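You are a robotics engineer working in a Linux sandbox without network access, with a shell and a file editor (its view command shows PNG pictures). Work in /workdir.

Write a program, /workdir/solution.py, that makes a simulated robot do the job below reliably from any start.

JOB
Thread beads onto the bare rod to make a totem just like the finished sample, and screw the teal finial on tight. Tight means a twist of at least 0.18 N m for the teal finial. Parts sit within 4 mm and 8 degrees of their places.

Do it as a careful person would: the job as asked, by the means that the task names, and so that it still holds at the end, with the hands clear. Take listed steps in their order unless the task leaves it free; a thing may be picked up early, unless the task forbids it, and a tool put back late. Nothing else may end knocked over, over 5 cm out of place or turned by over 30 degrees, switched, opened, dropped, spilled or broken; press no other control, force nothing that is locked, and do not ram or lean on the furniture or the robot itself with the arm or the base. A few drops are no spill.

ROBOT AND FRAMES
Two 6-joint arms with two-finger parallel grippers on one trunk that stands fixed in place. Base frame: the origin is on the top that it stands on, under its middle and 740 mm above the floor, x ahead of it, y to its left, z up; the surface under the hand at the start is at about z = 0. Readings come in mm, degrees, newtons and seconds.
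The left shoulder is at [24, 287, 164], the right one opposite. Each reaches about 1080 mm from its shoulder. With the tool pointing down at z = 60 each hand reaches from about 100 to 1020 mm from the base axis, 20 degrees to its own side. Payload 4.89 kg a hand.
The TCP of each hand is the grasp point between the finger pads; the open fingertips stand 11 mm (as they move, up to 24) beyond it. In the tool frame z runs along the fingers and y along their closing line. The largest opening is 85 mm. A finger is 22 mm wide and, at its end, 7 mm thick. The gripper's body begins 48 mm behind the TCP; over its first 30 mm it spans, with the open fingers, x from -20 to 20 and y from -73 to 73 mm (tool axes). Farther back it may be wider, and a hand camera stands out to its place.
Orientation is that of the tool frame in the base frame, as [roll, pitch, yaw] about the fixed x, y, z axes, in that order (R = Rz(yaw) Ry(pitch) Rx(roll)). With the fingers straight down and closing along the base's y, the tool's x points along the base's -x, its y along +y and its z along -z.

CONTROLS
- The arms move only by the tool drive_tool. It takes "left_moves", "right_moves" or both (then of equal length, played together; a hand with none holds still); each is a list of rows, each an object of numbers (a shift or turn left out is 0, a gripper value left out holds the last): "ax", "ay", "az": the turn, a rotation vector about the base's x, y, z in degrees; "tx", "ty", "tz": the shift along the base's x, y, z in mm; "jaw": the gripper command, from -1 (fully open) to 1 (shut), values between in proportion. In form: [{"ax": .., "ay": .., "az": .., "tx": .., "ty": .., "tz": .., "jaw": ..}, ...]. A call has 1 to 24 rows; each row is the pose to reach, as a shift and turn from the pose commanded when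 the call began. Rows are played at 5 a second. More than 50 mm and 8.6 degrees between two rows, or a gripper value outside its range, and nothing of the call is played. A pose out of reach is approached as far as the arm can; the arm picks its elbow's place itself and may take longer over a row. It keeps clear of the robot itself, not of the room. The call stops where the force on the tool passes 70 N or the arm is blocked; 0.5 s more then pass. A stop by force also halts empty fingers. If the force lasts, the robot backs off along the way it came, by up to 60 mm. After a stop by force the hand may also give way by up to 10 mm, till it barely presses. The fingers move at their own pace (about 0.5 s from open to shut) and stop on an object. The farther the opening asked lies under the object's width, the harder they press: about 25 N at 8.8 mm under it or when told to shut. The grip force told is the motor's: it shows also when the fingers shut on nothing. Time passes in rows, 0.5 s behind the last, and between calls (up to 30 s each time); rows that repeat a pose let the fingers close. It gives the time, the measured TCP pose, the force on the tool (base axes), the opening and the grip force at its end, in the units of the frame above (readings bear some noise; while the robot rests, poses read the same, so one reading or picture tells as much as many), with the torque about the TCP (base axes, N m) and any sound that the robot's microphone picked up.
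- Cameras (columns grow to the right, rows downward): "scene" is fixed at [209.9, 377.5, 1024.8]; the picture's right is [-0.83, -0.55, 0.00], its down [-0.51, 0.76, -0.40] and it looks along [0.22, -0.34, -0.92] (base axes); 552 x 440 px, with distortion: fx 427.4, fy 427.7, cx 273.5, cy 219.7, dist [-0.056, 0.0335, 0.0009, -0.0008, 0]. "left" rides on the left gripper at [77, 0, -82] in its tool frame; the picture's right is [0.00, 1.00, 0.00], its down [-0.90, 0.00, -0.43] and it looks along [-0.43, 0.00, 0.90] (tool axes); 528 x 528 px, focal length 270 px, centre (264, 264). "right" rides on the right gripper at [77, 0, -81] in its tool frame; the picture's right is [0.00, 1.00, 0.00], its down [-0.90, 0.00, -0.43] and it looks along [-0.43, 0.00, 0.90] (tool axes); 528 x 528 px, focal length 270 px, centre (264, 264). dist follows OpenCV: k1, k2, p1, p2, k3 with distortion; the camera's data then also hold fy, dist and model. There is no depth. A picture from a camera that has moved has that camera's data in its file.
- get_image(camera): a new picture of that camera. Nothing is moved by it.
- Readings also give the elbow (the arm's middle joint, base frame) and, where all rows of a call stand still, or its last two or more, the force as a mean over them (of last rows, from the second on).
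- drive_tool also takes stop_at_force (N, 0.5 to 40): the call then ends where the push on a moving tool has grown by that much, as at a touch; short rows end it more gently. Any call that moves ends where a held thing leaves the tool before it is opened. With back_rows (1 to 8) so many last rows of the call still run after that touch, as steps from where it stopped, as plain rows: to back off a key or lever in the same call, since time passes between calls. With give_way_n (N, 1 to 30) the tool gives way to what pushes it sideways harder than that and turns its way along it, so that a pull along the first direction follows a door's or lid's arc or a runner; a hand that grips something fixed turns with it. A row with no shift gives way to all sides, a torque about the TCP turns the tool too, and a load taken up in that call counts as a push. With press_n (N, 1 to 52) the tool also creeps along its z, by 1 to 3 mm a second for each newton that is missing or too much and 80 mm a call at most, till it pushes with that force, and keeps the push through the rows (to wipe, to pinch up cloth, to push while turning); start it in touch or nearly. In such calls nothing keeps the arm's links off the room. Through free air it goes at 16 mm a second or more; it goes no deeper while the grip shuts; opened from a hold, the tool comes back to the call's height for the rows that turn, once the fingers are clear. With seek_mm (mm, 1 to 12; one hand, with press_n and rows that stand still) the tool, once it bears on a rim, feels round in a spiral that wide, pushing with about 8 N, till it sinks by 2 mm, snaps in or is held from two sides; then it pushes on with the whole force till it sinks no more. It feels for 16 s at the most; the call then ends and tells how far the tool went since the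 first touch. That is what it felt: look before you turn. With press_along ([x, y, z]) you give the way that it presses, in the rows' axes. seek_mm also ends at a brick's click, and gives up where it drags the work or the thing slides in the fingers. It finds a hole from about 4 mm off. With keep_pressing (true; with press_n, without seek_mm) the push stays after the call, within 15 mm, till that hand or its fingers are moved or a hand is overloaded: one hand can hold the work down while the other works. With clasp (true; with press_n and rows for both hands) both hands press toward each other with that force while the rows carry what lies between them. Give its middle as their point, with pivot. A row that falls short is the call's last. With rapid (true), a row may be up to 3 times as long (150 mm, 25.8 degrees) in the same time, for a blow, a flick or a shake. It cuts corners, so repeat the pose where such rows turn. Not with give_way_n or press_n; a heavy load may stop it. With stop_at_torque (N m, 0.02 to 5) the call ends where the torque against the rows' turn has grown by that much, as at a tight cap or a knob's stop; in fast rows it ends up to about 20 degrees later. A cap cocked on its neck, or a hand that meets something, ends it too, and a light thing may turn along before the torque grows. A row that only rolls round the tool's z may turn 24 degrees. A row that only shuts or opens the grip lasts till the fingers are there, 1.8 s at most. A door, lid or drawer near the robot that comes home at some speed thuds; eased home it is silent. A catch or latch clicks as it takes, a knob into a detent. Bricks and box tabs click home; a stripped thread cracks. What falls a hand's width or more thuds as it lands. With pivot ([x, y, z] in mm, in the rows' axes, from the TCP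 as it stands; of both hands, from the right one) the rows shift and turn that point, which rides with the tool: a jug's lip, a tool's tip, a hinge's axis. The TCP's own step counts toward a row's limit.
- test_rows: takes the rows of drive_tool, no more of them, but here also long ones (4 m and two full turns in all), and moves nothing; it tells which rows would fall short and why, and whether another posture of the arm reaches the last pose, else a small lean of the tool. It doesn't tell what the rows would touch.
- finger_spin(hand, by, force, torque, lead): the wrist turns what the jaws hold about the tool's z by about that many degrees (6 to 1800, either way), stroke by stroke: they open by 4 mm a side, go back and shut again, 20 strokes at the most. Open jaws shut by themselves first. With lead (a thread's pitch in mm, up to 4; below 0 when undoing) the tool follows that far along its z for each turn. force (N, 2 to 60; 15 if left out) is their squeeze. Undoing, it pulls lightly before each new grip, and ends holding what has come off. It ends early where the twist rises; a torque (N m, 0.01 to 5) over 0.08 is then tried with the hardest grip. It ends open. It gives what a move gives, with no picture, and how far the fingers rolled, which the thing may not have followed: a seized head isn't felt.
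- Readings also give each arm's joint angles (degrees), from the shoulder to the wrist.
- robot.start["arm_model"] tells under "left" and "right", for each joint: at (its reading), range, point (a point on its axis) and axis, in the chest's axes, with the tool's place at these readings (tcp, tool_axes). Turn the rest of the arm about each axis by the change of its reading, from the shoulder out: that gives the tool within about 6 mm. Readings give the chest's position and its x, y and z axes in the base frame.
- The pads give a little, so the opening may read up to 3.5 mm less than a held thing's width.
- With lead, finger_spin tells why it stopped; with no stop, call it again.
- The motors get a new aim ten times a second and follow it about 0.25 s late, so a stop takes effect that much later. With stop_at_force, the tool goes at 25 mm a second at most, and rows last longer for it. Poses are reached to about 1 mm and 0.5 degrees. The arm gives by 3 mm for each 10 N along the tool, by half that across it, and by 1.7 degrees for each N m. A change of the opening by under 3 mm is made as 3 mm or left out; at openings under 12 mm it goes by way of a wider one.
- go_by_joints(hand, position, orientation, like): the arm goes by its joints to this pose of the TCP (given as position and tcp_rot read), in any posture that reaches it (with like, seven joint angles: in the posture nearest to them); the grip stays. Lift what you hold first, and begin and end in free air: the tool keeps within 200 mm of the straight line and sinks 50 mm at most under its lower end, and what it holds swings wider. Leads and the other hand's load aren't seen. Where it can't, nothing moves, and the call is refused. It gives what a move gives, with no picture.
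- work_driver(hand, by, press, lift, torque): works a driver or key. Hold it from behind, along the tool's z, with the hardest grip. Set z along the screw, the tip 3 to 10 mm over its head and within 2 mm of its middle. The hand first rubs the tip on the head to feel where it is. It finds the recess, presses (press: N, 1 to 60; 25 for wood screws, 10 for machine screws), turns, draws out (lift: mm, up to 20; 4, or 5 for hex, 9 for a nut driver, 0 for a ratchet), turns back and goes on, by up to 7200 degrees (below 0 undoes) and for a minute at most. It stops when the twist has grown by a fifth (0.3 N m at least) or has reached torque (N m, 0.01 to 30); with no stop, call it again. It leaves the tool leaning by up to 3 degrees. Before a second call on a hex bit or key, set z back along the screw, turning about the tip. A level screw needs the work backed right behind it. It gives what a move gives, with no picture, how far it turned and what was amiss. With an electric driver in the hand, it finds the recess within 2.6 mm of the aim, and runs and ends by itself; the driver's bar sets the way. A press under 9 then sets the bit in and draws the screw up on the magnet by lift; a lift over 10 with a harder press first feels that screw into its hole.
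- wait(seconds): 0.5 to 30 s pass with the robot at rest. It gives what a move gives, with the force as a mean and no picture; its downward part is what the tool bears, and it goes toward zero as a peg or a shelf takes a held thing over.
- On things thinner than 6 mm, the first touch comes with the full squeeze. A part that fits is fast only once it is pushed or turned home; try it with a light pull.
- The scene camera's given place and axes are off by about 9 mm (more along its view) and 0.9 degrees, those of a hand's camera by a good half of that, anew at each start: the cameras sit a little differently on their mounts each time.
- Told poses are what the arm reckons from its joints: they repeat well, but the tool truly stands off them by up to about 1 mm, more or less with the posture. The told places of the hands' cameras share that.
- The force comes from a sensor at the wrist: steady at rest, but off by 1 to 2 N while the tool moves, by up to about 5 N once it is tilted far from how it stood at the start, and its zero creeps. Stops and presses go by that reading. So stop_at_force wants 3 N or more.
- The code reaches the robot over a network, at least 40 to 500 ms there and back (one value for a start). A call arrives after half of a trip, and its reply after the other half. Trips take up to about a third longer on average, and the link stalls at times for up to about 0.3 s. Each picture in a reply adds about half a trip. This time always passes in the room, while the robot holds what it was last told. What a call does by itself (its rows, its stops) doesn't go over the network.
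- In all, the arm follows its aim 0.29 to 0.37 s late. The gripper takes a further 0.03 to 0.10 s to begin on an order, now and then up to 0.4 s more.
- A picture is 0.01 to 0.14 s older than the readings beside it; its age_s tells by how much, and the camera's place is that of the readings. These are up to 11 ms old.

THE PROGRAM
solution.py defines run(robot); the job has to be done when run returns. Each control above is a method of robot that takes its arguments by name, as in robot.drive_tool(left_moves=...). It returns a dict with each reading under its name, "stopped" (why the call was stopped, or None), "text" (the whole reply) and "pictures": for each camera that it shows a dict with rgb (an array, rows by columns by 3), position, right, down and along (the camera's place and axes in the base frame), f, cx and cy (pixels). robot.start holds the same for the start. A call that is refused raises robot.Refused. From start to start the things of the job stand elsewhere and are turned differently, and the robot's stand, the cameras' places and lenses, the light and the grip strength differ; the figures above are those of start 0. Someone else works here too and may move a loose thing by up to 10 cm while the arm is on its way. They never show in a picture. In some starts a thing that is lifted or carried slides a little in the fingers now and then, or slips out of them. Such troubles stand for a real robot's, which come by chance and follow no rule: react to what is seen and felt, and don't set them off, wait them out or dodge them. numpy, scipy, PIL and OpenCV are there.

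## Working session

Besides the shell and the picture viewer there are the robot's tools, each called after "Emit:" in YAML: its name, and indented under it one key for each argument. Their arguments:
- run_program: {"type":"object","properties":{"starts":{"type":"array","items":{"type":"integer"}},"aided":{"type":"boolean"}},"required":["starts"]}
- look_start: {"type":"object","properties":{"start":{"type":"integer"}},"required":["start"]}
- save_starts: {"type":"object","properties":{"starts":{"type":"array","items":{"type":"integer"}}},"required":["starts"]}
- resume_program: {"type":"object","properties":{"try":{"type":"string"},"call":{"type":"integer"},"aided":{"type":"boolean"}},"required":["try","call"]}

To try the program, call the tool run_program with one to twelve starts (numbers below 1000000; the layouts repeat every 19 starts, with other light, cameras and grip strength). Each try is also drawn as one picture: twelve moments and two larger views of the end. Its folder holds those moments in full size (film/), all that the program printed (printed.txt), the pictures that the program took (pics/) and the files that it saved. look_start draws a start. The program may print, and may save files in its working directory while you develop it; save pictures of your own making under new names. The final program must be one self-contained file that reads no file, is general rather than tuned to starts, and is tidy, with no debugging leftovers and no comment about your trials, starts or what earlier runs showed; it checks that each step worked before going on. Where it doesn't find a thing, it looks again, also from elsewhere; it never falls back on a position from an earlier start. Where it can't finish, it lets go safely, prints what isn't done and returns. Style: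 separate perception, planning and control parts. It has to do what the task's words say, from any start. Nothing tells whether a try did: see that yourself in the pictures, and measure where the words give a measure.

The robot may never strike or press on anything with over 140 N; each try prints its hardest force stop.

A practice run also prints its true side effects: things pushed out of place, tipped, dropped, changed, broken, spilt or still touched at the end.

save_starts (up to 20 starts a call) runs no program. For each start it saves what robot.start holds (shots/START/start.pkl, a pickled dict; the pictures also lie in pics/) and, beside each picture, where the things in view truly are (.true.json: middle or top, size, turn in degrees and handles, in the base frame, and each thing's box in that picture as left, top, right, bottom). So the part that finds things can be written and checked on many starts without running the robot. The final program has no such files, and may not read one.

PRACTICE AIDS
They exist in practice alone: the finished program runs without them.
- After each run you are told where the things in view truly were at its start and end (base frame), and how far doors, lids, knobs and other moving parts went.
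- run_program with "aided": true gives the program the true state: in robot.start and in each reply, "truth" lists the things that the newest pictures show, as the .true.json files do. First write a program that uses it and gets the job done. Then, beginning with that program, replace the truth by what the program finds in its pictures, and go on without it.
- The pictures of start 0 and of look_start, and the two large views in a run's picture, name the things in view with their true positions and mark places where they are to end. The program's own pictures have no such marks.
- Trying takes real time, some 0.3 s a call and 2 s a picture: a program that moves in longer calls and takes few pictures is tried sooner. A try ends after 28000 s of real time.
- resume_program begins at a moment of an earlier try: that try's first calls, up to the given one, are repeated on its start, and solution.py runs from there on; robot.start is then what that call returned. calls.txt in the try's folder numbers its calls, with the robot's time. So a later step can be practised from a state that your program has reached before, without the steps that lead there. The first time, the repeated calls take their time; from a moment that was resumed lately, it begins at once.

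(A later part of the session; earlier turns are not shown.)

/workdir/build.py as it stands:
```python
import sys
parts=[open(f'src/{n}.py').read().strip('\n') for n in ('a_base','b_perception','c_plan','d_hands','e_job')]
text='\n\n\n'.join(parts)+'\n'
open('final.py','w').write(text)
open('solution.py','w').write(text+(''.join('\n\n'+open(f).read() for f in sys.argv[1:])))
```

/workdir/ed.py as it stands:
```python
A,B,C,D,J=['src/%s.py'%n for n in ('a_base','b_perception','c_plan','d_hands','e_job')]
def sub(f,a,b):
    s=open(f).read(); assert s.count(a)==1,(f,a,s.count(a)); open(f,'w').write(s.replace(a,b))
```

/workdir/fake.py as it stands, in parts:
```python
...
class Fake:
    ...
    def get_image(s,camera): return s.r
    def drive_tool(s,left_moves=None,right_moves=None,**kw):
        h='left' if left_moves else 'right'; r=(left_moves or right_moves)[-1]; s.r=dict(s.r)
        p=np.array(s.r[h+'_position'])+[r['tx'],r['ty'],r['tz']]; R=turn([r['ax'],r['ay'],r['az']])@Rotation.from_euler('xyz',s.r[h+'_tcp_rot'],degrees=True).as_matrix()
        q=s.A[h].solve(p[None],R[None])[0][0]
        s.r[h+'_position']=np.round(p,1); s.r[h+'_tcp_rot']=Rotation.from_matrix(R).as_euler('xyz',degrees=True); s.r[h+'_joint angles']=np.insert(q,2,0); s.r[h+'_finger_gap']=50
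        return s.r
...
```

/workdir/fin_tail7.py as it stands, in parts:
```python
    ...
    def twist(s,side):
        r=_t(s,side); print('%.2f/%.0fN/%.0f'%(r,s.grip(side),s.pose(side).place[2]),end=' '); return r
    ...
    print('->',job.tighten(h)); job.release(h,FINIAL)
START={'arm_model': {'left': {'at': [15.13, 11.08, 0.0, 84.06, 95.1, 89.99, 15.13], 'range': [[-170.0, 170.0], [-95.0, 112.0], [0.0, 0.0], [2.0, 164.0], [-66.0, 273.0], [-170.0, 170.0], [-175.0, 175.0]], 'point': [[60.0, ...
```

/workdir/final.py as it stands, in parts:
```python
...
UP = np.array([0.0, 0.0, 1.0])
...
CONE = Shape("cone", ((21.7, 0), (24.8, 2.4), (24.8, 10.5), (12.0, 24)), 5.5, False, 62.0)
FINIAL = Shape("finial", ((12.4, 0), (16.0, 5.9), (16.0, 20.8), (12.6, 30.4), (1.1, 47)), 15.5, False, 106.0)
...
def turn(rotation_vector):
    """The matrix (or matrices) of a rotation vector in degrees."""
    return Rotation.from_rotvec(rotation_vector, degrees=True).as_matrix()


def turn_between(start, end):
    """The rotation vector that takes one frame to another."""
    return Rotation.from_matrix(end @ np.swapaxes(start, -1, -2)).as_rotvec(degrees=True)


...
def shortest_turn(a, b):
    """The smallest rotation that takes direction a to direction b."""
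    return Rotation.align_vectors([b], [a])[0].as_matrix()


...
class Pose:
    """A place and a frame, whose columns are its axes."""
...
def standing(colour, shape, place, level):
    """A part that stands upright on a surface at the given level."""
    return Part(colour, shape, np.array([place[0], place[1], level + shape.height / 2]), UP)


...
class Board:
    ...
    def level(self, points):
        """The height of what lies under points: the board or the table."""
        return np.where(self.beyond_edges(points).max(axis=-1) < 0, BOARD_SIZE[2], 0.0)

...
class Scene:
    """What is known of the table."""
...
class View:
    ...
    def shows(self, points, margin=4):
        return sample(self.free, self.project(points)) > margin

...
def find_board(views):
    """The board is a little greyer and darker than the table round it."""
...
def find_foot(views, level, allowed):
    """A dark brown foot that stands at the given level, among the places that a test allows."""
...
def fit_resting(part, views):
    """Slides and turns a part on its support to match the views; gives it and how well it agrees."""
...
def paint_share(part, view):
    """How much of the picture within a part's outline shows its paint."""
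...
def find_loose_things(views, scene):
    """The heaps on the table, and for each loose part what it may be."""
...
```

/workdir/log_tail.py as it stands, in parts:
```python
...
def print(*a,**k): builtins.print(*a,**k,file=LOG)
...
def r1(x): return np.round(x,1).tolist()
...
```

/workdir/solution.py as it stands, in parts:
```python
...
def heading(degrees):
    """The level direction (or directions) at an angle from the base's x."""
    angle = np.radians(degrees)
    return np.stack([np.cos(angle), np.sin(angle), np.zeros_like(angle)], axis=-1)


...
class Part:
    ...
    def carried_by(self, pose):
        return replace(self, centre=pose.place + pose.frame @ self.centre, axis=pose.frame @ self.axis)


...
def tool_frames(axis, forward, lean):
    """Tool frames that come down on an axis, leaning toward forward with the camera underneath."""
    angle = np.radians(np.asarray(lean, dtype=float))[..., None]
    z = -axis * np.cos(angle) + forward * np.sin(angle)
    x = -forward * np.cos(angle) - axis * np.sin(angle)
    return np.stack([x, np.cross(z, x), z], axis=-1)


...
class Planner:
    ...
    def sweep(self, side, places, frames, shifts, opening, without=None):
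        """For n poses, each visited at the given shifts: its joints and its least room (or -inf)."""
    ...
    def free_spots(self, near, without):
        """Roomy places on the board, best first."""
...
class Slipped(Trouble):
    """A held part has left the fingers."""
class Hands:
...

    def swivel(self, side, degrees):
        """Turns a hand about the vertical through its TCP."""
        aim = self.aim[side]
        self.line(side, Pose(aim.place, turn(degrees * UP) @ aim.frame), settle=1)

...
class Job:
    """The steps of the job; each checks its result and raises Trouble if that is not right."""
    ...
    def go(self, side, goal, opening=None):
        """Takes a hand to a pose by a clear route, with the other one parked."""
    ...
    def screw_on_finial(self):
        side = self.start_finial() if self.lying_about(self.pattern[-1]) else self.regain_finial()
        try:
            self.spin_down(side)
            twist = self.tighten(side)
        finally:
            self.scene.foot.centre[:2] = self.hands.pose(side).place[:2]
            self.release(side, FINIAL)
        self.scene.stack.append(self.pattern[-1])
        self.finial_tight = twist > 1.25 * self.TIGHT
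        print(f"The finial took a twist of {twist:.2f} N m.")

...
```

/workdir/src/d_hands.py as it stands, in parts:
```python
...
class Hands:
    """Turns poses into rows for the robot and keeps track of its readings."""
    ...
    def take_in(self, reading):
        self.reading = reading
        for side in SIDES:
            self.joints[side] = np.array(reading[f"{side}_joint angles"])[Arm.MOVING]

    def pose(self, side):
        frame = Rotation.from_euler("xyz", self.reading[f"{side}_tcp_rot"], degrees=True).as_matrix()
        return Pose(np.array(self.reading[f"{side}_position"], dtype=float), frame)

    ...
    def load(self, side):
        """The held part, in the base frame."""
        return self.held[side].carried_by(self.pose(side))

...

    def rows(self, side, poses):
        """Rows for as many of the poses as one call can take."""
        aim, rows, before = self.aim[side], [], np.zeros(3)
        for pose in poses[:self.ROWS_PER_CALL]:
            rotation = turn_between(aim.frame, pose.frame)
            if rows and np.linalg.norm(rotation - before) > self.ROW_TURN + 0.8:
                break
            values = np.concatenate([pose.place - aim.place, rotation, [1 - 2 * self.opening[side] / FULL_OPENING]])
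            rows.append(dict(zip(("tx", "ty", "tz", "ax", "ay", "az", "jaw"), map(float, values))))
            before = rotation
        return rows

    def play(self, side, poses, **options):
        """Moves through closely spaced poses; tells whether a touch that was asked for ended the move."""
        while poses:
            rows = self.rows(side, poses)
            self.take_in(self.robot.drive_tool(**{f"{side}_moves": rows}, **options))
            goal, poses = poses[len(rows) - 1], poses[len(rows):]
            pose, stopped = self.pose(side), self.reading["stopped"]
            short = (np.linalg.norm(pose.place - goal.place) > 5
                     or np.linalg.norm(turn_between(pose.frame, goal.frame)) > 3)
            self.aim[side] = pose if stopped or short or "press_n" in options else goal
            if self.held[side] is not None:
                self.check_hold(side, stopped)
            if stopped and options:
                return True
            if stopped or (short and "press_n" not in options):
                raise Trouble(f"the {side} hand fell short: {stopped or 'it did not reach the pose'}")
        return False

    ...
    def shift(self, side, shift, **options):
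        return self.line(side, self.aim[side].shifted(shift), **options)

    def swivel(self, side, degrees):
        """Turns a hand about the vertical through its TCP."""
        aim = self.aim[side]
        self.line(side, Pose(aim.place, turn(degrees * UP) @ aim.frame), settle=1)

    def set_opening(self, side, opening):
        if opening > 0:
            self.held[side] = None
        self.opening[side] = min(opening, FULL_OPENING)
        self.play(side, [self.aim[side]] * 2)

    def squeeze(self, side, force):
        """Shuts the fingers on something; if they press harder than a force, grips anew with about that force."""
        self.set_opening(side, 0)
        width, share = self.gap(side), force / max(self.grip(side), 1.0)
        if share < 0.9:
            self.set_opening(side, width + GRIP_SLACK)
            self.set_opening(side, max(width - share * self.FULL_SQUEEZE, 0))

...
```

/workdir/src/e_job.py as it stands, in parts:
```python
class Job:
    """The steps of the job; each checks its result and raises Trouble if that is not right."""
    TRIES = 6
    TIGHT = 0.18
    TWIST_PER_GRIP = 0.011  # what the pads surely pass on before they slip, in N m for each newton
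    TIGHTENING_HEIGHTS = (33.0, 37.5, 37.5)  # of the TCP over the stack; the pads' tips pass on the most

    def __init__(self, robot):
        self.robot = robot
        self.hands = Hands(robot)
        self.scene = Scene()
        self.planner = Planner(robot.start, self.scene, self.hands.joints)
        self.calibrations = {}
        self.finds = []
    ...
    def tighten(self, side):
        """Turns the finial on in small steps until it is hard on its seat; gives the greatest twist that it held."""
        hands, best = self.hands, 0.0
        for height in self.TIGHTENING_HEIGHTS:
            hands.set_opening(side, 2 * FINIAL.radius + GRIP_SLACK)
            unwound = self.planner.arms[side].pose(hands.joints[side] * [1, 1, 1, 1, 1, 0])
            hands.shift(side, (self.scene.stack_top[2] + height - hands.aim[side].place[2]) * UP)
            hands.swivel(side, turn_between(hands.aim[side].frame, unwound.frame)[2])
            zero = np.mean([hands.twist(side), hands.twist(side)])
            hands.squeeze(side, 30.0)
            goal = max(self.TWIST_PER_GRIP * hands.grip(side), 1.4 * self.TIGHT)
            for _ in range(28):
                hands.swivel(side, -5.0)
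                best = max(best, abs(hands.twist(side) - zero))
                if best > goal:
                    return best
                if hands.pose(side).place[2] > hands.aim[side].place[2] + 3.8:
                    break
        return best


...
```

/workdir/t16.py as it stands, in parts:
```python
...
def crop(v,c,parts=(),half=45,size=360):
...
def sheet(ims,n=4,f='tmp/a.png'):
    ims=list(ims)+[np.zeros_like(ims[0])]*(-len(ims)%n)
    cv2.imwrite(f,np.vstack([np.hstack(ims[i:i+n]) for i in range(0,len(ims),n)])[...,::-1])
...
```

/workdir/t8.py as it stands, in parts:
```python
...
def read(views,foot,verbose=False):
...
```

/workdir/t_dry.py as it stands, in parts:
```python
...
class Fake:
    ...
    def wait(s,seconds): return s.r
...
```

```bash
cd /workdir; cat > t22.py <<'E'
import pickle,sys,gzip,numpy as np
for run in sys.argv[1:]:
    tr=pickle.load(open(f'runs/{run}/trace.pkl','rb'))
    sp=[i for i,t in enumerate(tr) if t[1]=='finger_spin']; last=sp[-1]
    side=tr[last][2]['hand']; print('\n'+run,side,'call',tr[last][0],[tr[i][3]['fingers rolled'] for i in sp],tr[last][3][side+'_position'],tr[last][3][side+'_tcp_rot'])
    try:
        S=pickle.load(gzip.open(f'runs/{run}/shots.pkl.gz','rb'))
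        b=[s for s in S if s['n']<tr[sp[0]][0]][-1]['T']; e=S[-1]['T']
        rel=lambda T:T['teal finial']['yaw']-T['totem foot']['yaw']
        print('past 6 turns',(rel(b)-rel(e))%360,'finial',e['teal finial']['centre'])
    except Exception as ex: print(ex)
    line=''
    for n,name,kw,r,tag in tr[last+1:]:
        if tag[0]=='check_totem': break
        if name=='drive_tool':
            if r[side+'_grasp_force']<5: line+=' o'; continue
            line+=' %.0f'%(100*r[side+'_wrist_torque'][2])+('^%.0f'%r[side+'_ft_force'][2] if abs(r[side+'_ft_force'][2])>2.5 else '')+('>%.0f'%np.hypot(*r[side+'_ft_force'][:2]) if np.hypot(*r[side+'_ft_force'][:2])>3 else '')
    print(line, 'grip',[t[3][side+'_grasp_force'] for t in tr[last+1:] if t[3][side+'_grasp_force']>5][::40])
E
python t22.py 023_start47 023_start44 023_start50 023_start51 023_start55 023_start43 023_start42 023_start53 023_start54
```

```text
023_start47 right call 288 [720.0, 720.0, 720.0, 7.0] [374.7, 75.1, 310.5] [-178.7, 0.9, 172.7]
past 6 turns 88.0 finial [375.0, 75.0, 306.0]
 o o o 0 15 14 19 23 23 22 22 25 27 26 29 27 28 30 29 28 28 24 20 13 15 17 28 26 29>5 25>4 19 16>4 o o o 1 36 27 20^3 26^5 32^5 26^5 18^6 26^6 27^7 21^6 20^7 25^7 27^8 24^9 19^9 o o o 1 22 29^3 31^5 24^5 24^5 31^7 26^6 26^6 25^6 32^9 o o grip [21.6, 22.0, 21.4, 20.8, 18.0, 21.6]

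023_start44 right call 284 [720.0, 720.0, 720.0, 16.0] [374.5, 25.2, 310.7] [-179.7, 0.2, -120.1]
past 6 turns 102.0 finial [375.0, 25.0, 306.0]
 o o o 2 o 1 21 22 23 24 23 30 28 26 31 29 25 22 18 16 17 24 28 33 28 30 28 21 16 13 17 26 28 29 o o o 3 o -1 23^3 22^3 28^5 28^4 23^7 15^6 20^6 27^6 20^7 18^6 23^9 o o o 0 o 0 30 33 35^3 33 25^3 25^5 31^5 27^7 18^7 24^8 32^7 23^7 18^6 26^7 o o grip [39.6, 23.5, 23.6, 20.5, 39.7, 17.4]

023_start50 right call 270 [720.0, 720.0, 720.0, 16.0] [323.4, 123.2, 314.0] [179.8, -0.9, 157.5]
past 6 turns 98.0 finial [323.0, 123.0, 306.0]
 o o o -1 24 22 25 23 28 25 29 27 32 30 29 31 34 39 33 32 27 26 22 20 18 29 39 27 36 22 20 21 o o o 2 36 o o grip [23.2, 23.4, 23.4]

023_start51 right call 276 [720.0, 720.0, 720.0, 0.0] [345.8, 69.9, 309.7] [-178.5, -0.4, 168.3]
past 6 turns 102.0 finial [346.0, 70.0, 306.0]
 o o o 0>4 17>4 10 10 20 20 23 22 23 24 28 23 26 27 30 24 29 27 21 13 12 14 20 27 28 26 22 15 13 o o o -1 27>3 20^3 29^5>3 31^5>3 34^5 25^5 23^5 27^7 29^7 25^7 21^7 25^7 22^7 21^7 20^9 27^9 28^9 20^9 20^9 25^9 26^9 20^9 21^9 28^9 o o o -2 19^4 25^4 29^5 32^5 34^5 o o grip [22.4, 20.2, 21.3, 21.3, 18.3, 17.7]

023_start55 right call 362 [720.0, 720.0, 720.0, 16.0] [325.2, 24.3, 311.4] [178.8, -0.7, 158.5]
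past 6 turns 103.0 finial [325.0, 25.0, 306.0]
 o o o -2 21 20 23 19 22 22 23 24 24 26 29 29 29 34 31 31 38 34 37 o o grip [24.1, 24.1]

023_start43 right call 299 [720.0, 720.0, 720.0, 0.0] [394.2, 10.3, 312.7] [-179.4, 0.5, 142.0]
past 6 turns 105.0 finial [394.0, 10.0, 306.0]
 o o o 0 o 0 23 24 24 24 29 27 30 26 26 28 30 28 30 33 30 31 37 39 40 40 42 40 46 o o grip [43.8, 23.5, 23.7]

023_start42 right call 273 [720.0, 720.0, 720.0, 211.0] [365.3, 74.1, 313.4] [179.1, 0.0, -137.7]
past 6 turns 310.0 finial [365.0, 75.0, 306.0]
 o o o 0 24 22 22 24 26 31 28 30 31 33 31 34 38 36 58 o o grip [32.8, 32.7]

023_start53 right call 284 [720.0, 720.0, 720.0, 0.0] [375.4, 125.4, 311.3] [179.1, 0.0, -102.4]
past 6 turns 98.0 finial [375.0, 125.0, 306.0]
 o o o 0 19 22 23 25 24 26 26 28 30 30 32>4 32 33 25 34 23 38 41 o o grip [28.0, 26.9]

023_start54 right call 275 [720.0, 720.0, 720.0, 0.0] [366.4, 76.2, 314.9] [179.9, 0.6, -102.8]
past 6 turns 103.0 finial [367.0, 76.0, 306.0]
 o o o 0 o -1 22 24 22 27 26 25 24>3 24 32 29 28 30 32 37>3 35 40 38 41 o o grip [33.5, 25.7]
```

```bash
cd /workdir && cat > fin_tail6.py <<'E'
def run(robot):
    H=Hands(robot); h='right'; H.opening[h]=45
    def truth():
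        r=robot.get_image(camera=h); T={t['name']:t for t in r['truth']}
        return (T['teal finial']['yaw']-T['totem foot']['yaw'])%360
    def now(): return '%.0f(Fz %.0f)'%(100*H.reading[h+'_wrist_torque'][2],H.reading[h+'_ft_force'][2])
    def stroke(deg,rows,**kw):
        jaw=1-2*H.opening[h]/85
        H.take_in(robot.drive_tool(right_moves=[dict(az=-deg*(i+1)/rows,jaw=jaw) for i in range(rows)],**kw)); p=H.aim[h]; H.aim[h]=Pose(p.place,turn(-deg*UP)@p.frame); print(now(),H.reading['stopped'] or '',end=' ')
        for l in H.reading['text'].split('\n'):
            if l.startswith('heard'): print(l)
        left=(truth()-319+180)%360-180
        print([round(100*robot.wait(seconds=0.5)[h+'_wrist_torque'][2]) for _ in range(1)],'left %.0f'%left,end=' | '); return left
    def regrip(name,z):
        print('\n'+name,z,end=': ')
        with suppress(Trouble): H.set_opening(h,45)
        H.swivel(h,np.clip(100+H.joints[h][5],-170,170)); H.swivel(h,100+H.joints[h][5]); H.shift(h,(z-H.pose(h).place[2])*UP,settle=2); H.set_opening(h,0)
    p=H.aim[h]; H.line(h,Pose(p.place,shortest_turn(p.frame[:,2],-UP)@p.frame),settle=2)
    def undo(left):
        for k in range(6):
            if left>28: return
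            regrip('undo',318); H.set_opening(h,45); H.swivel(h,-150); H.set_opening(h,0); left=stroke(-40,5)
    regrip('40/s',316)
    for _ in range(5): l=stroke(40,5)
    regrip('120/s',316)
    for _ in range(2): l=stroke(115,5,rapid=True)
    regrip('120/s',316)
    for _ in range(2): l=stroke(115,5,rapid=True)
    for z in (307,311,318,319,320,321,322.5):
        if l<5: undo(l)
        for _ in range(2):
            regrip('40/s',z)
            for _ in range(2): l=stroke(40,5)
    with suppress(Trouble): H.set_opening(h,45)
E
python build.py fin_tail6.py
```

```text
(no output)
```

Emit:
resume_program:
  try: "023_start47"
  call: 288
  aided: true

```text
start 47: the program ran to its end; ended at 1319 s after 275 calls; force stops 0; side effects: none; picture: runs/024_start47/film.png
truly, at the start (base frame, mm): totem foot middle [375.0, 75.0, 155.0], turned -90.0 degrees; blue disc bead middle [505.0, 185.0, 20.0], turned -168.0 degrees; white ring bead middle [503.0, 97.0, 19.0], turned -61.0 degrees; red drum bead middle [182.0, 84.0, 12.0], turned 15.0 degrees; green cone bead middle [188.0, -141.0, 12.0], turned -42.0 degrees; yellow ball bead middle [506.0, 367.0, 26.0], turned -157.0 degrees; white disc bead middle [421.0, 196.0, 20.0], turned -9.0 degrees; black ring bead middle [515.0, 18.0, 19.0], turned -66.0 degrees; green drum bead middle [472.0, -71.0, 24.0], turned -174.0 degrees; orange cone bead middle [343.0, 294.0, 24.0], turned -171.0 degrees; blue ball bead middle [308.0, -78.0, 26.0], turned 86.0 degrees; yellow disc bead middle [340.0, 189.0, 20.0], turned 77.0 degrees; red ring bead middle [497.0, -252.0, 19.0], turned 101.0 degrees; teal finial middle [389.0, -126.0, 26.0], turned -178.0 degrees; finished sample totem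 middle [643.0, -78.0, 177.0], turned -75.0 degrees; blue drum bead middle [275.0, -140.0, 24.0], turned -90.0 degrees
truly, at the end (base frame, mm): totem foot middle [375.0, 75.0, 155.0], turned -92.0 degrees; blue disc bead middle [376.0, 75.0, 51.0], turned 179.0 degrees; white ring bead middle [375.0, 75.0, 66.0], turned -64.0 degrees; green cone bead middle [374.0, 76.0, 109.0], turned -71.0 degrees; yellow ball bead middle [375.0, 75.0, 135.0], turned 158.0 degrees; white disc bead middle [376.0, 75.0, 156.0], turned -24.0 degrees; black ring bead middle [376.0, 74.0, 170.0], turned -120.0 degrees; green drum bead middle [375.0, 76.0, 189.0], turned -159.0 degrees; orange cone bead middle [375.0, 75.0, 213.0], turned -167.0 degrees; blue ball bead middle [376.0, 75.0, 239.0], turned 107.0 degrees; yellow disc bead middle [375.0, 74.0, 261.0], turned 62.0 degrees; red ring bead middle [375.0, 75.0, 275.0], turned 145.0 degrees; teal finial middle [375.0, 75.0, 306.0], turned -126.0 degrees; bead board middle [375.0, 75.0, 6.0], turned -90.0 degrees; green ball bead middle [275.0, 290.0, 26.0], turned -90.0 degrees; finished sample totem middle [643.0, -78.0, 177.0], turned -75.0 degrees

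40/s 316: 29(Fz -0)  [13] left 58 | 30(Fz -0)  [15] left 22 | 30(Fz -0)  [15] left 19 | 32(Fz -0)  [16] left 17 | 29(Fz -0)  [16] left 14 | 
120/s 316: 18(Fz -0)  [14] left 2 | 16(Fz 0)  [10] left 2 | 
120/s 316: 18(Fz 0)  [14] left 2 | 16(Fz 0)  [9] left 2 | 
undo 318: -15(Fz -1)  [-7] left 21 | 
undo 318: -12(Fz -0)  [-5] left 56 | 
40/s 307: 24(Fz -0)  [9] left 37 | 26(Fz -0)  [14] left 30 | 
40/s 307: 30(Fz -0)  [20] left 28 | 28(Fz -0)  [15] left 26 | 
40/s 311: 25(Fz -0)  [13] left 23 | 28(Fz -1)  [16] left 22 | 
40/s 311: 24(Fz -0)  [13] left 22 | 29(Fz 0)  [22] left 21 | 
40/s 318: 17(Fz -1)  [10] left 13 | 15(Fz -0)  [8] left 11 | 
40/s 318: 28(Fz 7)  [26] left 3 | 19(Fz 8)  [16] left 2 | 
undo 318: -19(Fz -1)  [-7] left 22 | 
undo 318: -13(Fz -0)  [-6] left 57 | 
40/s 319: 34(Fz 4)  [19] left 32 | 28(Fz 4)  [17] left 6 | 
40/s 319: 31(Fz 7)  [28] left 2 | 19(Fz 8)  [16] left 2 | 
undo 318: -21(Fz -0)  [-10] left 21 | 
undo 318: -21(Fz -0)  [-7] left 58 | 
40/s 320: 32(Fz 4)  [15] left 34 | 26(Fz 6)  [15] left 18 | 
40/s 320: 25(Fz 7)  [16] left 10 | 23(Fz 7)  [14] left 10 | 
40/s 321: 26(Fz 6)  [23] left 2 | 26(Fz 8)  [23] left 2 | 
40/s 321: 27(Fz 6)  [23] left 2 | 13(Fz 8)  [13] left 2 | 
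undo 318: -28(Fz 4)  [-12] left 29 | 
40/s 322.5: 31(Fz 5)  [17] left 18 | 35(Fz 8)  [21] left 12 | 
40/s 322.5: 19(Fz 7)  [11] left 6 | 22(Fz 8)  [13] left 7 |
```

```bash
cd /workdir && python - <<'E'
from ed import *
import pickle,glob
s=pickle.load(open(sorted(glob.glob('shots/*/start.pkl'))[0],'rb')); print(s['arm_model']['right']['range'])
sub(D,'''    def rows(self, side, poses):
''','''    def rows(self, side, poses, rapid):
''')
sub(D,"> self.ROW_TURN + 0.8:","> (self.ROW_TURN + 0.8) * (3 if rapid else 1):")
sub(D,"rows = self.rows(side, poses)",'rows = self.rows(side, poses, "rapid" in options)')
sub(D,'''    def set_opening(''','''    def flick(self, side, degrees):
        """Turns a hand briskly about the vertical through its TCP."""
        aim, count = self.aim[side], int(np.ceil(abs(degrees) / (3 * self.ROW_TURN)))
        poses = [Pose(aim.place, turn(degrees * row / count * UP) @ aim.frame) for row in range(1, count + 1)]
        self.play(side, poses + poses[-1:], rapid=True)

    def set_opening(''')
sub(D,"max(width - share * self.FULL_SQUEEZE, 0)","max(width - 1 - share * self.FULL_SQUEEZE, 0)")
sub(J,"(33.0, 37.5, 37.5)","(33.0, 33.0, 37.5)")
sub(J,'''        """Turns the finial on in small steps until it is hard on its seat; gives the greatest twist that it held."""
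        hands, best = self.hands, 0.0
        for height in self.TIGHTENING_HEIGHTS:
''','''        """Turns the finial on in small steps until it is hard on its seat; gives the greatest twist that it held.

        If the pads slip before that, each new grip begins with a brisk turn, in which they pass on more twist.
        """
        hands, best = self.hands, 0.0
        for attempt, height in enumerate(self.TIGHTENING_HEIGHTS):
''')
sub(J,"hands.swivel(side, turn_between(hands.aim[side].frame, unwound.frame)[2])","hands.swivel(side, turn_between(hands.aim[side].frame, unwound.frame)[2] + 90)")
sub(J,'''            for _ in range(28):
''','''            if attempt:
                hands.flick(side, -115.0)
            for _ in range(12 if attempt else 24):
''')
E
python build.py fin_tail7.py
```

```text
[[-170.0, 170.0], [-95.0, 112.0], [0.0, 0.0], [2.0, 164.0], [-66.0, 273.0], [-170.0, 170.0], [-175.0, 175.0]]
```

Emit:
resume_program:
  try: "023_start47"
  call: 288
  aided: true

```text
start 47: the program ran to its end; ended at 1010 s after 131 calls; force stops 0; side effects: none; picture: runs/025_start47/film.png
truly, at the start (base frame, mm): totem foot middle [375.0, 75.0, 155.0], turned -90.0 degrees; blue disc bead middle [505.0, 185.0, 20.0], turned -168.0 degrees; white ring bead middle [503.0, 97.0, 19.0], turned -61.0 degrees; red drum bead middle [182.0, 84.0, 12.0], turned 15.0 degrees; green cone bead middle [188.0, -141.0, 12.0], turned -42.0 degrees; yellow ball bead middle [506.0, 367.0, 26.0], turned -157.0 degrees; white disc bead middle [421.0, 196.0, 20.0], turned -9.0 degrees; black ring bead middle [515.0, 18.0, 19.0], turned -66.0 degrees; green drum bead middle [472.0, -71.0, 24.0], turned -174.0 degrees; orange cone bead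 middle [343.0, 294.0, 24.0], turned -171.0 degrees; blue ball bead middle [308.0, -78.0, 26.0], turned 86.0 degrees; yellow disc bead middle [340.0, 189.0, 20.0], turned 77.0 degrees; red ring bead middle [497.0, -252.0, 19.0], turned 101.0 degrees; teal finial middle [389.0, -126.0, 26.0], turned -178.0 degrees; finished sample totem middle [643.0, -78.0, 177.0], turned -75.0 degrees; blue drum bead middle [275.0, -140.0, 24.0], turned -90.0 degrees
truly, at the end (base frame, mm): totem foot middle [375.0, 75.0, 155.0], turned -91.0 degrees; blue disc bead middle [376.0, 75.0, 51.0], turned 179.0 degrees; white ring bead middle [375.0, 75.0, 66.0], turned -64.0 degrees; red drum bead middle [376.0, 74.0, 85.0], turned 21.0 degrees; green cone bead middle [374.0, 76.0, 109.0], turned -72.0 degrees; yellow ball bead middle [374.0, 75.0, 135.0], turned 158.0 degrees; white disc bead middle [376.0, 75.0, 156.0], turned -25.0 degrees; black ring bead middle [375.0, 74.0, 170.0], turned -121.0 degrees; green drum bead middle [375.0, 76.0, 189.0], turned -160.0 degrees; orange cone bead middle [374.0, 74.0, 213.0], turned -168.0 degrees; blue ball bead middle [376.0, 75.0, 239.0], turned 106.0 degrees; yellow disc bead middle [375.0, 74.0, 261.0], turned 61.0 degrees; red ring bead middle [375.0, 75.0, 275.0], turned 144.0 degrees; teal finial middle [375.0, 75.0, 306.0], turned -130.0 degrees; bead board middle [375.0, 75.0, 6.0], turned -90.0 degrees; green ball bead middle [275.0, 290.0, 26.0], turned -90.0 degrees
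0.01/0N/316 0.01/0N/316 0.10/22N/316 0.10/22N/316 0.12/22N/316 0.12/22N/316 0.12/21N/316 0.12/22N/316 0.12/22N/316 0.13/22N/316 0.14/21N/316 0.14/22N/316 0.13/22N/316 0.14/22N/316 0.13/22N/316 0.14/22N/316 0.13/22N/316 0.11/21N/316 0.06/22N/316 0.08/22N/316 0.08/22N/316 0.12/22N/316 0.14/22N/316 0.14/22N/316 0.16/22N/316 0.11/22N/316 0.01/0N/316 0.01/0N/316 0.12/22N/316 0.22/22N/316 0.27/22N/316 -> 0.25833333333333336
```

```bash
cd /workdir && python - <<'E'
from ed import *
s=open(D).read()
a=s.index("    def swivel("); b=s.index("    def set_opening(")
s=s[:a]+'''    def swivel(self, side, degrees, **options):
        """Turns a hand about the vertical through its TCP."""
        aim, count = self.aim[side], int(abs(degrees) // self.row_turn(options)) + 1
        poses = [Pose(aim.place, turn(degrees * row / count * UP) @ aim.frame) for row in range(1, count + 1)]
        self.play(side, poses + poses[-1:], **options)

'''+s[b:]
open(D,'w').write(s)
sub(D,"    def rows(self, side, poses, rapid):\n",'''    def row_turn(self, options):
        return self.ROW_TURN * (3 if "rapid" in options else 1)

    def rows(self, side, poses, options):
''')
sub(D,"(self.ROW_TURN + 0.8) * (3 if rapid else 1):","self.row_turn(options) + 0.8:")
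sub(D,'self.rows(side, poses, "rapid" in options)','self.rows(side, poses, options)')
sub(J,"hands.flick(side, -115.0)","hands.swivel(side, -115.0, rapid=True)")
sub(J,"twist > 1.25 * self.TIGHT","twist > 1.15 * self.TIGHT")
E
cat > stage_tail.py <<'E'
STAGE={'green cone':(135,3),'orange cone':(165,3),'teal finial':'rod'}
_ctr=Job.carry_to_rod; _fh=Job.find_hole
def carry_to_rod(j,side):
    H=j.hands; held=H.held[side]; st=STAGE.get(held.name)
    if not isinstance(st,tuple): return _ctr(j,side)
    del STAGE[held.name]
    lean=np.degrees(np.arctan2(-held.axis[0],-held.axis[2])); P=j.planner
    for height in (st[1],15,30,50,70,90,120):
      for spot in P.free_spots(H.pose(side).place*[1,1,0],None):
        frames=tool_frames(UP,heading(np.arange(-180.,180,10)),lean-np.sign(lean)*st[0])
        rest=held.carried_by(Pose(np.zeros(3),frames[0])); places=spot+(rest.centre[2]-rest.bottom+height)*UP-frames@held.centre
        jo,room=P.sweep(side,places,frames,[0*UP,40*UP],65.0)
        for i in np.flatnonzero(room>=0)[:4]:
            try: j.go(side,Pose(places[i],frames[i]),0.0)
            except NoRoute: continue
            H.set_opening(side,70); H.shift(side,40*UP); print('Trouble STAGED',held.name,height,r1(spot)); raise Slipped('staged')
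    print('Trouble could not stage'); return _ctr(j,side)
def find_hole(j,side):
    if STAGE.get(j.hands.held[side].name)=='rod':
        del STAGE[j.hands.held[side].name]; j.hands.shift(side,-8*UP,step=2,stop_at_force=4); j.hands.set_opening(side,50); raise Slipped('staged on rod')
    return _fh(j,side)
Job.carry_to_rod=carry_to_rod; Job.find_hole=find_hole
E
python build.py log_tail.py stage_tail.py && python -c "
import runpy; runpy.run_path('solution.py')"
```

```text
(no output)
```

Emit:
run_program:
  starts: [42,54]
  aided: true

```text
start 42: the program ran to its end; ended at 1083 s after 505 calls; force stops 0; side effects: none; picture: runs/026_start42/film.png
truly, at the start (base frame, mm): totem foot middle [365.0, 75.0, 155.0], turned -90.0 degrees; blue disc bead middle [507.0, 261.0, 20.0], turned -63.0 degrees; white ring bead middle [486.0, 11.0, 19.0], turned -164.0 degrees; red drum bead middle [269.0, 29.0, 24.0], turned -178.0 degrees; green cone bead middle [172.0, -261.0, 12.0], turned 154.0 degrees; yellow ball bead middle [496.0, 377.0, 26.0], turned 34.0 degrees; white disc bead middle [378.0, -52.0, 20.0], turned -90.0 degrees; black ring bead middle [468.0, 188.0, 19.0], turned 101.0 degrees; green drum bead middle [458.0, -77.0, 24.0], turned -35.0 degrees; orange cone bead middle [365.0, 290.0, 24.0], turned -90.0 degrees; blue ball bead middle [299.0, -31.0, 26.0], turned -63.0 degrees; yellow disc bead middle [339.0, 204.0, 20.0], turned 149.0 degrees; red ring bead middle [503.0, -198.0, 19.0], turned -94.0 degrees; teal finial middle [365.0, -140.0, 36.0], turned 90.0 degrees; finished sample totem middle [635.0, -122.0, 177.0], turned -67.0 degrees; blue drum bead middle [265.0, -140.0, 24.0], turned -90.0 degrees
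truly, at the end (base frame, mm): totem foot middle [365.0, 75.0, 155.0], turned -91.0 degrees; blue disc bead middle [365.0, 75.0, 51.0], turned -94.0 degrees; white ring bead middle [365.0, 76.0, 66.0], turned -166.0 degrees; red drum bead middle [364.0, 76.0, 85.0], turned 150.0 degrees; green cone bead middle [364.0, 76.0, 109.0], turned -144.0 degrees; yellow ball bead middle [364.0, 75.0, 135.0], turned -10.0 degrees; white disc bead middle [364.0, 76.0, 156.0], turned -75.0 degrees; black ring bead middle [364.0, 76.0, 170.0], turned 87.0 degrees; green drum bead middle [364.0, 75.0, 189.0], turned -27.0 degrees; orange cone bead middle [364.0, 75.0, 213.0], turned -105.0 degrees; blue ball bead middle [365.0, 75.0, 239.0], turned -68.0 degrees; yellow disc bead middle [365.0, 76.0, 261.0], turned 125.0 degrees; red ring bead middle [365.0, 75.0, 275.0], turned -89.0 degrees; teal finial middle [365.0, 75.0, 306.0], turned 8.0 degrees
Trouble STAGED green cone 70 [404.0, -256.0, 12.0]
Trouble: staged.
Trouble: the green cone is not where it was seen.
Trouble: the green cone is not where it was put.
Trouble could not stage
Trouble: staged on rod.
0.01 0.00 0.10 0.10 0.13 0.10 0.14 0.11 0.13 0.14 0.17 0.15 0.11 0.14 0.12 0.18 0.17 0.17 0.19 0.44 The finial took a twist of 0.43 N m.
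The totem matches the sample.
calls 505 time 1082.6
seeks 0 presses 0

start 54: the program ran to its end; ended at 1223 s after 543 calls; force stops 0; side effects: none; picture: runs/026_start54/film.png
truly, at the start (base frame, mm): totem foot middle [367.0, 77.0, 155.0], turned -88.0 degrees; blue disc bead middle [470.0, 96.0, 20.0], turned 85.0 degrees; white ring bead middle [515.0, -125.0, 19.0], turned 134.0 degrees; red drum bead middle [220.0, 158.0, 24.0], turned 60.0 degrees; green cone bead middle [246.0, -243.0, 24.0], turned 66.0 degrees; yellow ball bead middle [378.0, 308.0, 26.0], turned 95.0 degrees; white disc bead middle [335.0, -27.0, 20.0], turned -4.0 degrees; black ring bead middle [446.0, 201.0, 19.0], turned 12.0 degrees; green drum bead middle [408.0, -109.0, 24.0], turned -46.0 degrees; orange cone bead middle [499.0, 269.0, 24.0], turned -13.0 degrees; blue ball bead middle [187.0, 24.0, 14.0], turned 62.0 degrees; yellow disc bead middle [347.0, 200.0, 20.0], turned 121.0 degrees; red ring bead middle [357.0, -197.0, 19.0], turned 46.0 degrees; teal finial middle [342.0, -111.0, 26.0], turned 52.0 degrees; finished sample totem middle [635.0, -82.0, 177.0], turned -83.0 degrees; blue drum bead middle [274.0, -141.0, 24.0], turned -88.0 degrees
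truly, at the end (base frame, mm): totem foot middle [367.0, 77.0, 155.0], turned -89.0 degrees; blue disc bead middle [366.0, 76.0, 51.0], turned 83.0 degrees; white ring bead middle [367.0, 78.0, 66.0], turned -169.0 degrees; red drum bead middle [366.0, 78.0, 85.0], turned 37.0 degrees; green cone bead middle [366.0, 78.0, 109.0], turned 137.0 degrees; yellow ball bead middle [366.0, 76.0, 135.0], turned 70.0 degrees; white disc bead middle [366.0, 78.0, 156.0], turned -29.0 degrees; black ring bead middle [366.0, 78.0, 170.0], turned -15.0 degrees; green drum bead middle [366.0, 78.0, 189.0], turned -41.0 degrees; orange cone bead middle [365.0, 77.0, 213.0], turned -50.0 degrees; blue ball bead middle [367.0, 76.0, 239.0], turned 36.0 degrees; yellow disc bead middle [365.0, 77.0, 261.0], turned 104.0 degrees; red ring bead middle [366.0, 78.0, 275.0], turned 58.0 degrees; teal finial middle [367.0, 77.0, 306.0], turned -128.0 degrees
Trouble STAGED green cone 70 [457.5, -251.0, 12.0]
Trouble: staged.
Trouble: the green cone is not where it was put.
Trouble could not stage
in hand: diff [-1.7, 0.0, 2.2] 1 deg agree 0.81 SLID | prior err [0.6, 0.1, 0.0] fit err [-1.8, 1.5, -0.6] tilt 0
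Trouble: staged on rod.
.13 0.11 0.11 0.12 0.19 0.14 0.15 0.12 0.13 0.15 0.15 0.16 0.16 0.13 0.12 0.10 0.11 0.18 0.15 0.17 0.18 0.21 0.43 The finial took a twist of 0.43 N m.
The totem matches the sample.
calls 543 time 1222.7
seeks 1 presses 2
```

```bash
cd /workdir; for s in 42 54; do grep -A16 "STAGED" runs/026_start$s/log.txt | cut -c1-260; echo; done; sed -i "s#pickle.load(open(run+'/shots.pkl','rb'))#pickle.load(gzip.open(run+'/shots.pkl.gz','rb'))#; s/^import pickle,sys/import pickle,sys,gzip/" t16.py; ls -la runs/026_start42/*.gz
```

```text
Trouble STAGED green cone 70 [404.0, -256.0, 12.0]
Trouble: staged.
[131 t=260] survey 13 foot [364.9, 75.2] [365.0, 75.0, 155.0] [('green cone', [414.3, -234.7, 25.0], 175)]
Trouble: the green cone is not where it was seen.
[163 t=320] survey 12 foot [364.8, 75.4] [365.0, 75.0, 155.0] [('green cone', [414.4, -234.7, 24.8], 176), ('teal finial', [364.7, -140.5, 22.4], 176)]
[171 t=343] picked green cone right lean 118 held [-5.3, 0.0, 13.7] gap 50.0 grip 32.7
    in hand: diff [-1.2, 0.0, 2.6] 1 deg agree 0.67  | prior err [-0.1, -0.8, 0.3] fit err [-1.4, 1.6, -0.1] tilt 63
    lower -> 0.2 F [1.4, 2.1, 2.5]
Trouble: the green cone is not where it was put.
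[209 t=407] survey 13 foot [364.8, 75.3] [365.0, 75.0, 155.0] []
[217 t=428] picked green cone right lean 39 held [3.7, 0.0, 13.8] gap 48.5 grip 32.7
    in hand: diff [0.2, 0.0, -0.4] 0 deg agree 1.00  | prior err [0.3, -0.5, 0.4] fit err [0.6, -0.7, 0.6] tilt 0
      [222 drive_tool] {'press_n': 8} None [] [369.5, 72.4, 318.2]
    lower -> 0.1 F [1.4, 2.1, 1.7]
[228 t=453] on stack green cone True [364.0, 75.0, 109.0] 0
[237 t=471] picked yellow ball left lean 39 held [2.5, 0.0, 14.0] gap 38.9 grip 32.3
    in hand: diff [-0.3, 0.0, -0.0] 2 deg agree 0.81  | prior err [-0.3, -0.2, -0.5] fit err [-0.5, -0.4, -0.3] tilt 0

Trouble STAGED green cone 70 [457.5, -251.0, 12.0]
Trouble: staged.
[130 t=281] survey 12 foot [366.1, 77.0] [367.0, 77.0, 155.0] [('green cone', [445.7, -258.6, 29.7], 131), ('teal finial', [342.4, -110.8, 26.2], 110)]
[138 t=303] picked green cone right lean 105 held [-2.1, 0.0, 12.6] gap 50.1 grip 33.9
    in hand: diff [-1.1, 0.0, 1.2] 0 deg agree 0.66  | prior err [-0.1, -1.6, -0.4] fit err [-0.7, -0.0, -0.5] tilt 62
    lower -> -1.0 F [0.5, -1.0, -0.2]
Trouble: the green cone is not where it was put.
[175 t=370] survey 12 foot [366.0, 77.0] [367.0, 77.0, 155.0] [('teal finial', [342.3, -110.7, 26.3], 115)]
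[183 t=394] picked green cone right lean 39 held [4.0, 0.0, 14.6] gap 49.2 grip 33.7
    in hand: diff [-0.2, 0.0, 0.7] 0 deg agree 0.98  | prior err [0.5, -0.2, 0.1] fit err [-0.1, 0.1, -0.4] tilt 0
    lower -> -0.1 F [1.3, -0.5, -1.2]
[192 t=419] on stack green cone True [366.0, 77.0, 109.0] 0
[201 t=440] picked yellow ball left lean 39 held [2.3, 0.0, 13.9] gap 38.1 grip 33.4
    in hand: diff [-1.0, 0.0, 1.3] 0 deg agree 0.84  | prior err [0.5, 0.7, 0.1] fit err [-0.6, -0.3, -0.3] tilt 0
    lower -> 159.7 F [-1.2, 1.7, 1.2]
    in hand: diff [-0.9, 0.0, 1.1] 0 deg agree 0.82  | prior err [-0.2, 0.6, -0.3] fit err [-1.2, -0.3, -0.5] tilt 0
      [208 drive_tool] {'press_n': 10, 'give_way_n': 2} None [] [371.1, 80.9, 302.9]

-rw-r--r-- 1 agent agent 73304275 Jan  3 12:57 runs/026_start42/shots.pkl.gz
```

```bash
cd /workdir && sed -n 20,40p t16.py; cat > t23.py <<'E'
from t16 import *
S=load('runs/026_start42')
sv=[s for s in S if s['tag']=='survey']; print([s['n'] for s in sv])
G=[s for s in sv if 132<s['n']<=163]; V=[s['view'] for s in G]; T=G[-1]['T']
sc=Scene(); sc.board=find_board(V); sc.foot=find_foot(V,12.,lambda p:sc.board.level(p)>0); sc.sample=find_foot(V,35.,lambda p:np.linalg.norm(p-sc.foot.centre,axis=-1)>130)
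h,finds=find_loose_things(V,sc)
for f in finds: print([(p.name,p.centre.round(0),round(p.tilt),round(c,2)) for p,c in f.values()])
c=np.array(T['teal finial']['centre']); fin=[f for f in finds if FINIAL in f][0][FINIAL][0]
ims=[crop(v,c,[fin,standing('teal',FINIAL,c,12)],size=220) for v in V if v.shows(c[None])[0]]
s=[s for s in S if s['tag']=='pick' and 131<s['n']<140][0]; cone=[f for f in finds if CONE in f and f[CONE][0].colour=='green'][0][CONE][0]
r=fit_resting(cone,[s['view']]); print(r[0].centre,r[1],paint_share(r[0],s['view']))
ims.append(crop(s['view'],cone.centre,[cone],size=220,half=70))
sheet(ims,6)
E
python t23.py
```

```text
        px=silhouette(v,q)[0]@M[:,:2].T+M[:,2]
        for x in px: cv2.circle(im,tuple(int(round(a)) for a in x),1,col,-1)
    return im
def sheet(ims,n=4,f='tmp/a.png'):
    ims=list(ims)+[np.zeros_like(ims[0])]*(-len(ims)%n)
    cv2.imwrite(f,np.vstack([np.hstack(ims[i:i+n]) for i in range(0,len(ims),n)])[...,::-1])
if __name__=='__main__':
    S=load('runs/012_start26'); ims=[]
    for s in S:
        if s['tag']=='pick' and s['name']=='red drum':
            t=s['T']['red drum bead']; print(s['n'],s['cam'],t,s['last'][s['cam']+'_position'])
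            p=Part('red',DRUM,np.array(t['centre'],float),UP); seen=seen_again(p,s['view']); f,a=fit_resting(p,[s['view']])
            print('  ',seen and seen.centre,f.centre,a,wears_its_colour(f,s['view']))
            ims.append(crop(s['view'],t['centre'],(p,f)))
    sheet(ims,3)
[6, 8, 10, 12, 14, 16, 18, 21, 23, 25, 27, 29, 31, 33, 104, 106, 108, 110, 112, 114, 116, 119, 121, 123, 125, 127, 129, 131, 136, 138, 140, 142, 144, 146, 148, 151, 153, 155, 157, 159, 161, 163, 182, 184, 186, 188, 190, 192, 194, 197, 199, 201, 203, 205, 207, 209, 376, 378, 380, 382, 384, 386, 388, 391, 393, 395, 397, 399, 401, 403]
[('yellow disc', array([339., 204.,  20.]), 0, np.float64(1.18))]
[('white disc', array([378., -52.,  20.]), 0, np.float64(1.25))]
[('green cone', array([ 414., -235.,   25.]), 176, np.float64(0.63))]
[('orange cone', array([365., 290.,  24.]), 0, np.float64(1.01))]
[('green ball', array([264., 290.,  26.]), 0, np.float64(0.45)), ('green ring', array([265., 290.,  19.]), 0, np.float64(1.61))]
[('blue ball', array([299., -31.,  26.]), 0, np.float64(0.63)), ('blue ring', array([299., -31.,  19.]), 0, np.float64(1.74))]
[('black ball', array([468., 188.,  26.]), 0, np.float64(2.34)), ('black ring', array([468., 188.,  19.]), 0, np.float64(1.31)), ('black cone', array([462., 186.,  29.]), 143, np.float64(2.54))]
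[('yellow ball', array([496., 377.,  26.]), 0, np.float64(0.93)), ('yellow ring', array([496., 377.,  19.]), 0, np.float64(1.85)), ('yellow cone', array([495., 372.,  29.]), 146, np.float64(2.2))]
[('green drum', array([458., -77.,  24.]), 0, np.float64(0.84))]
[('blue drum', array([ 264., -140.,   24.]), 0, np.float64(0.69))]
[('teal finial', array([ 365., -140.,   22.]), 176, np.float64(2.53))]
[('red ring', array([ 503., -198.,   19.]), 0, np.float64(0.74)), ('red ball', array([ 503., -198.,   26.]), 0, np.float64(2.07))]
[ 414.37 -236.09   24.81] 0.9333333333333333 0.05333333333333334
```

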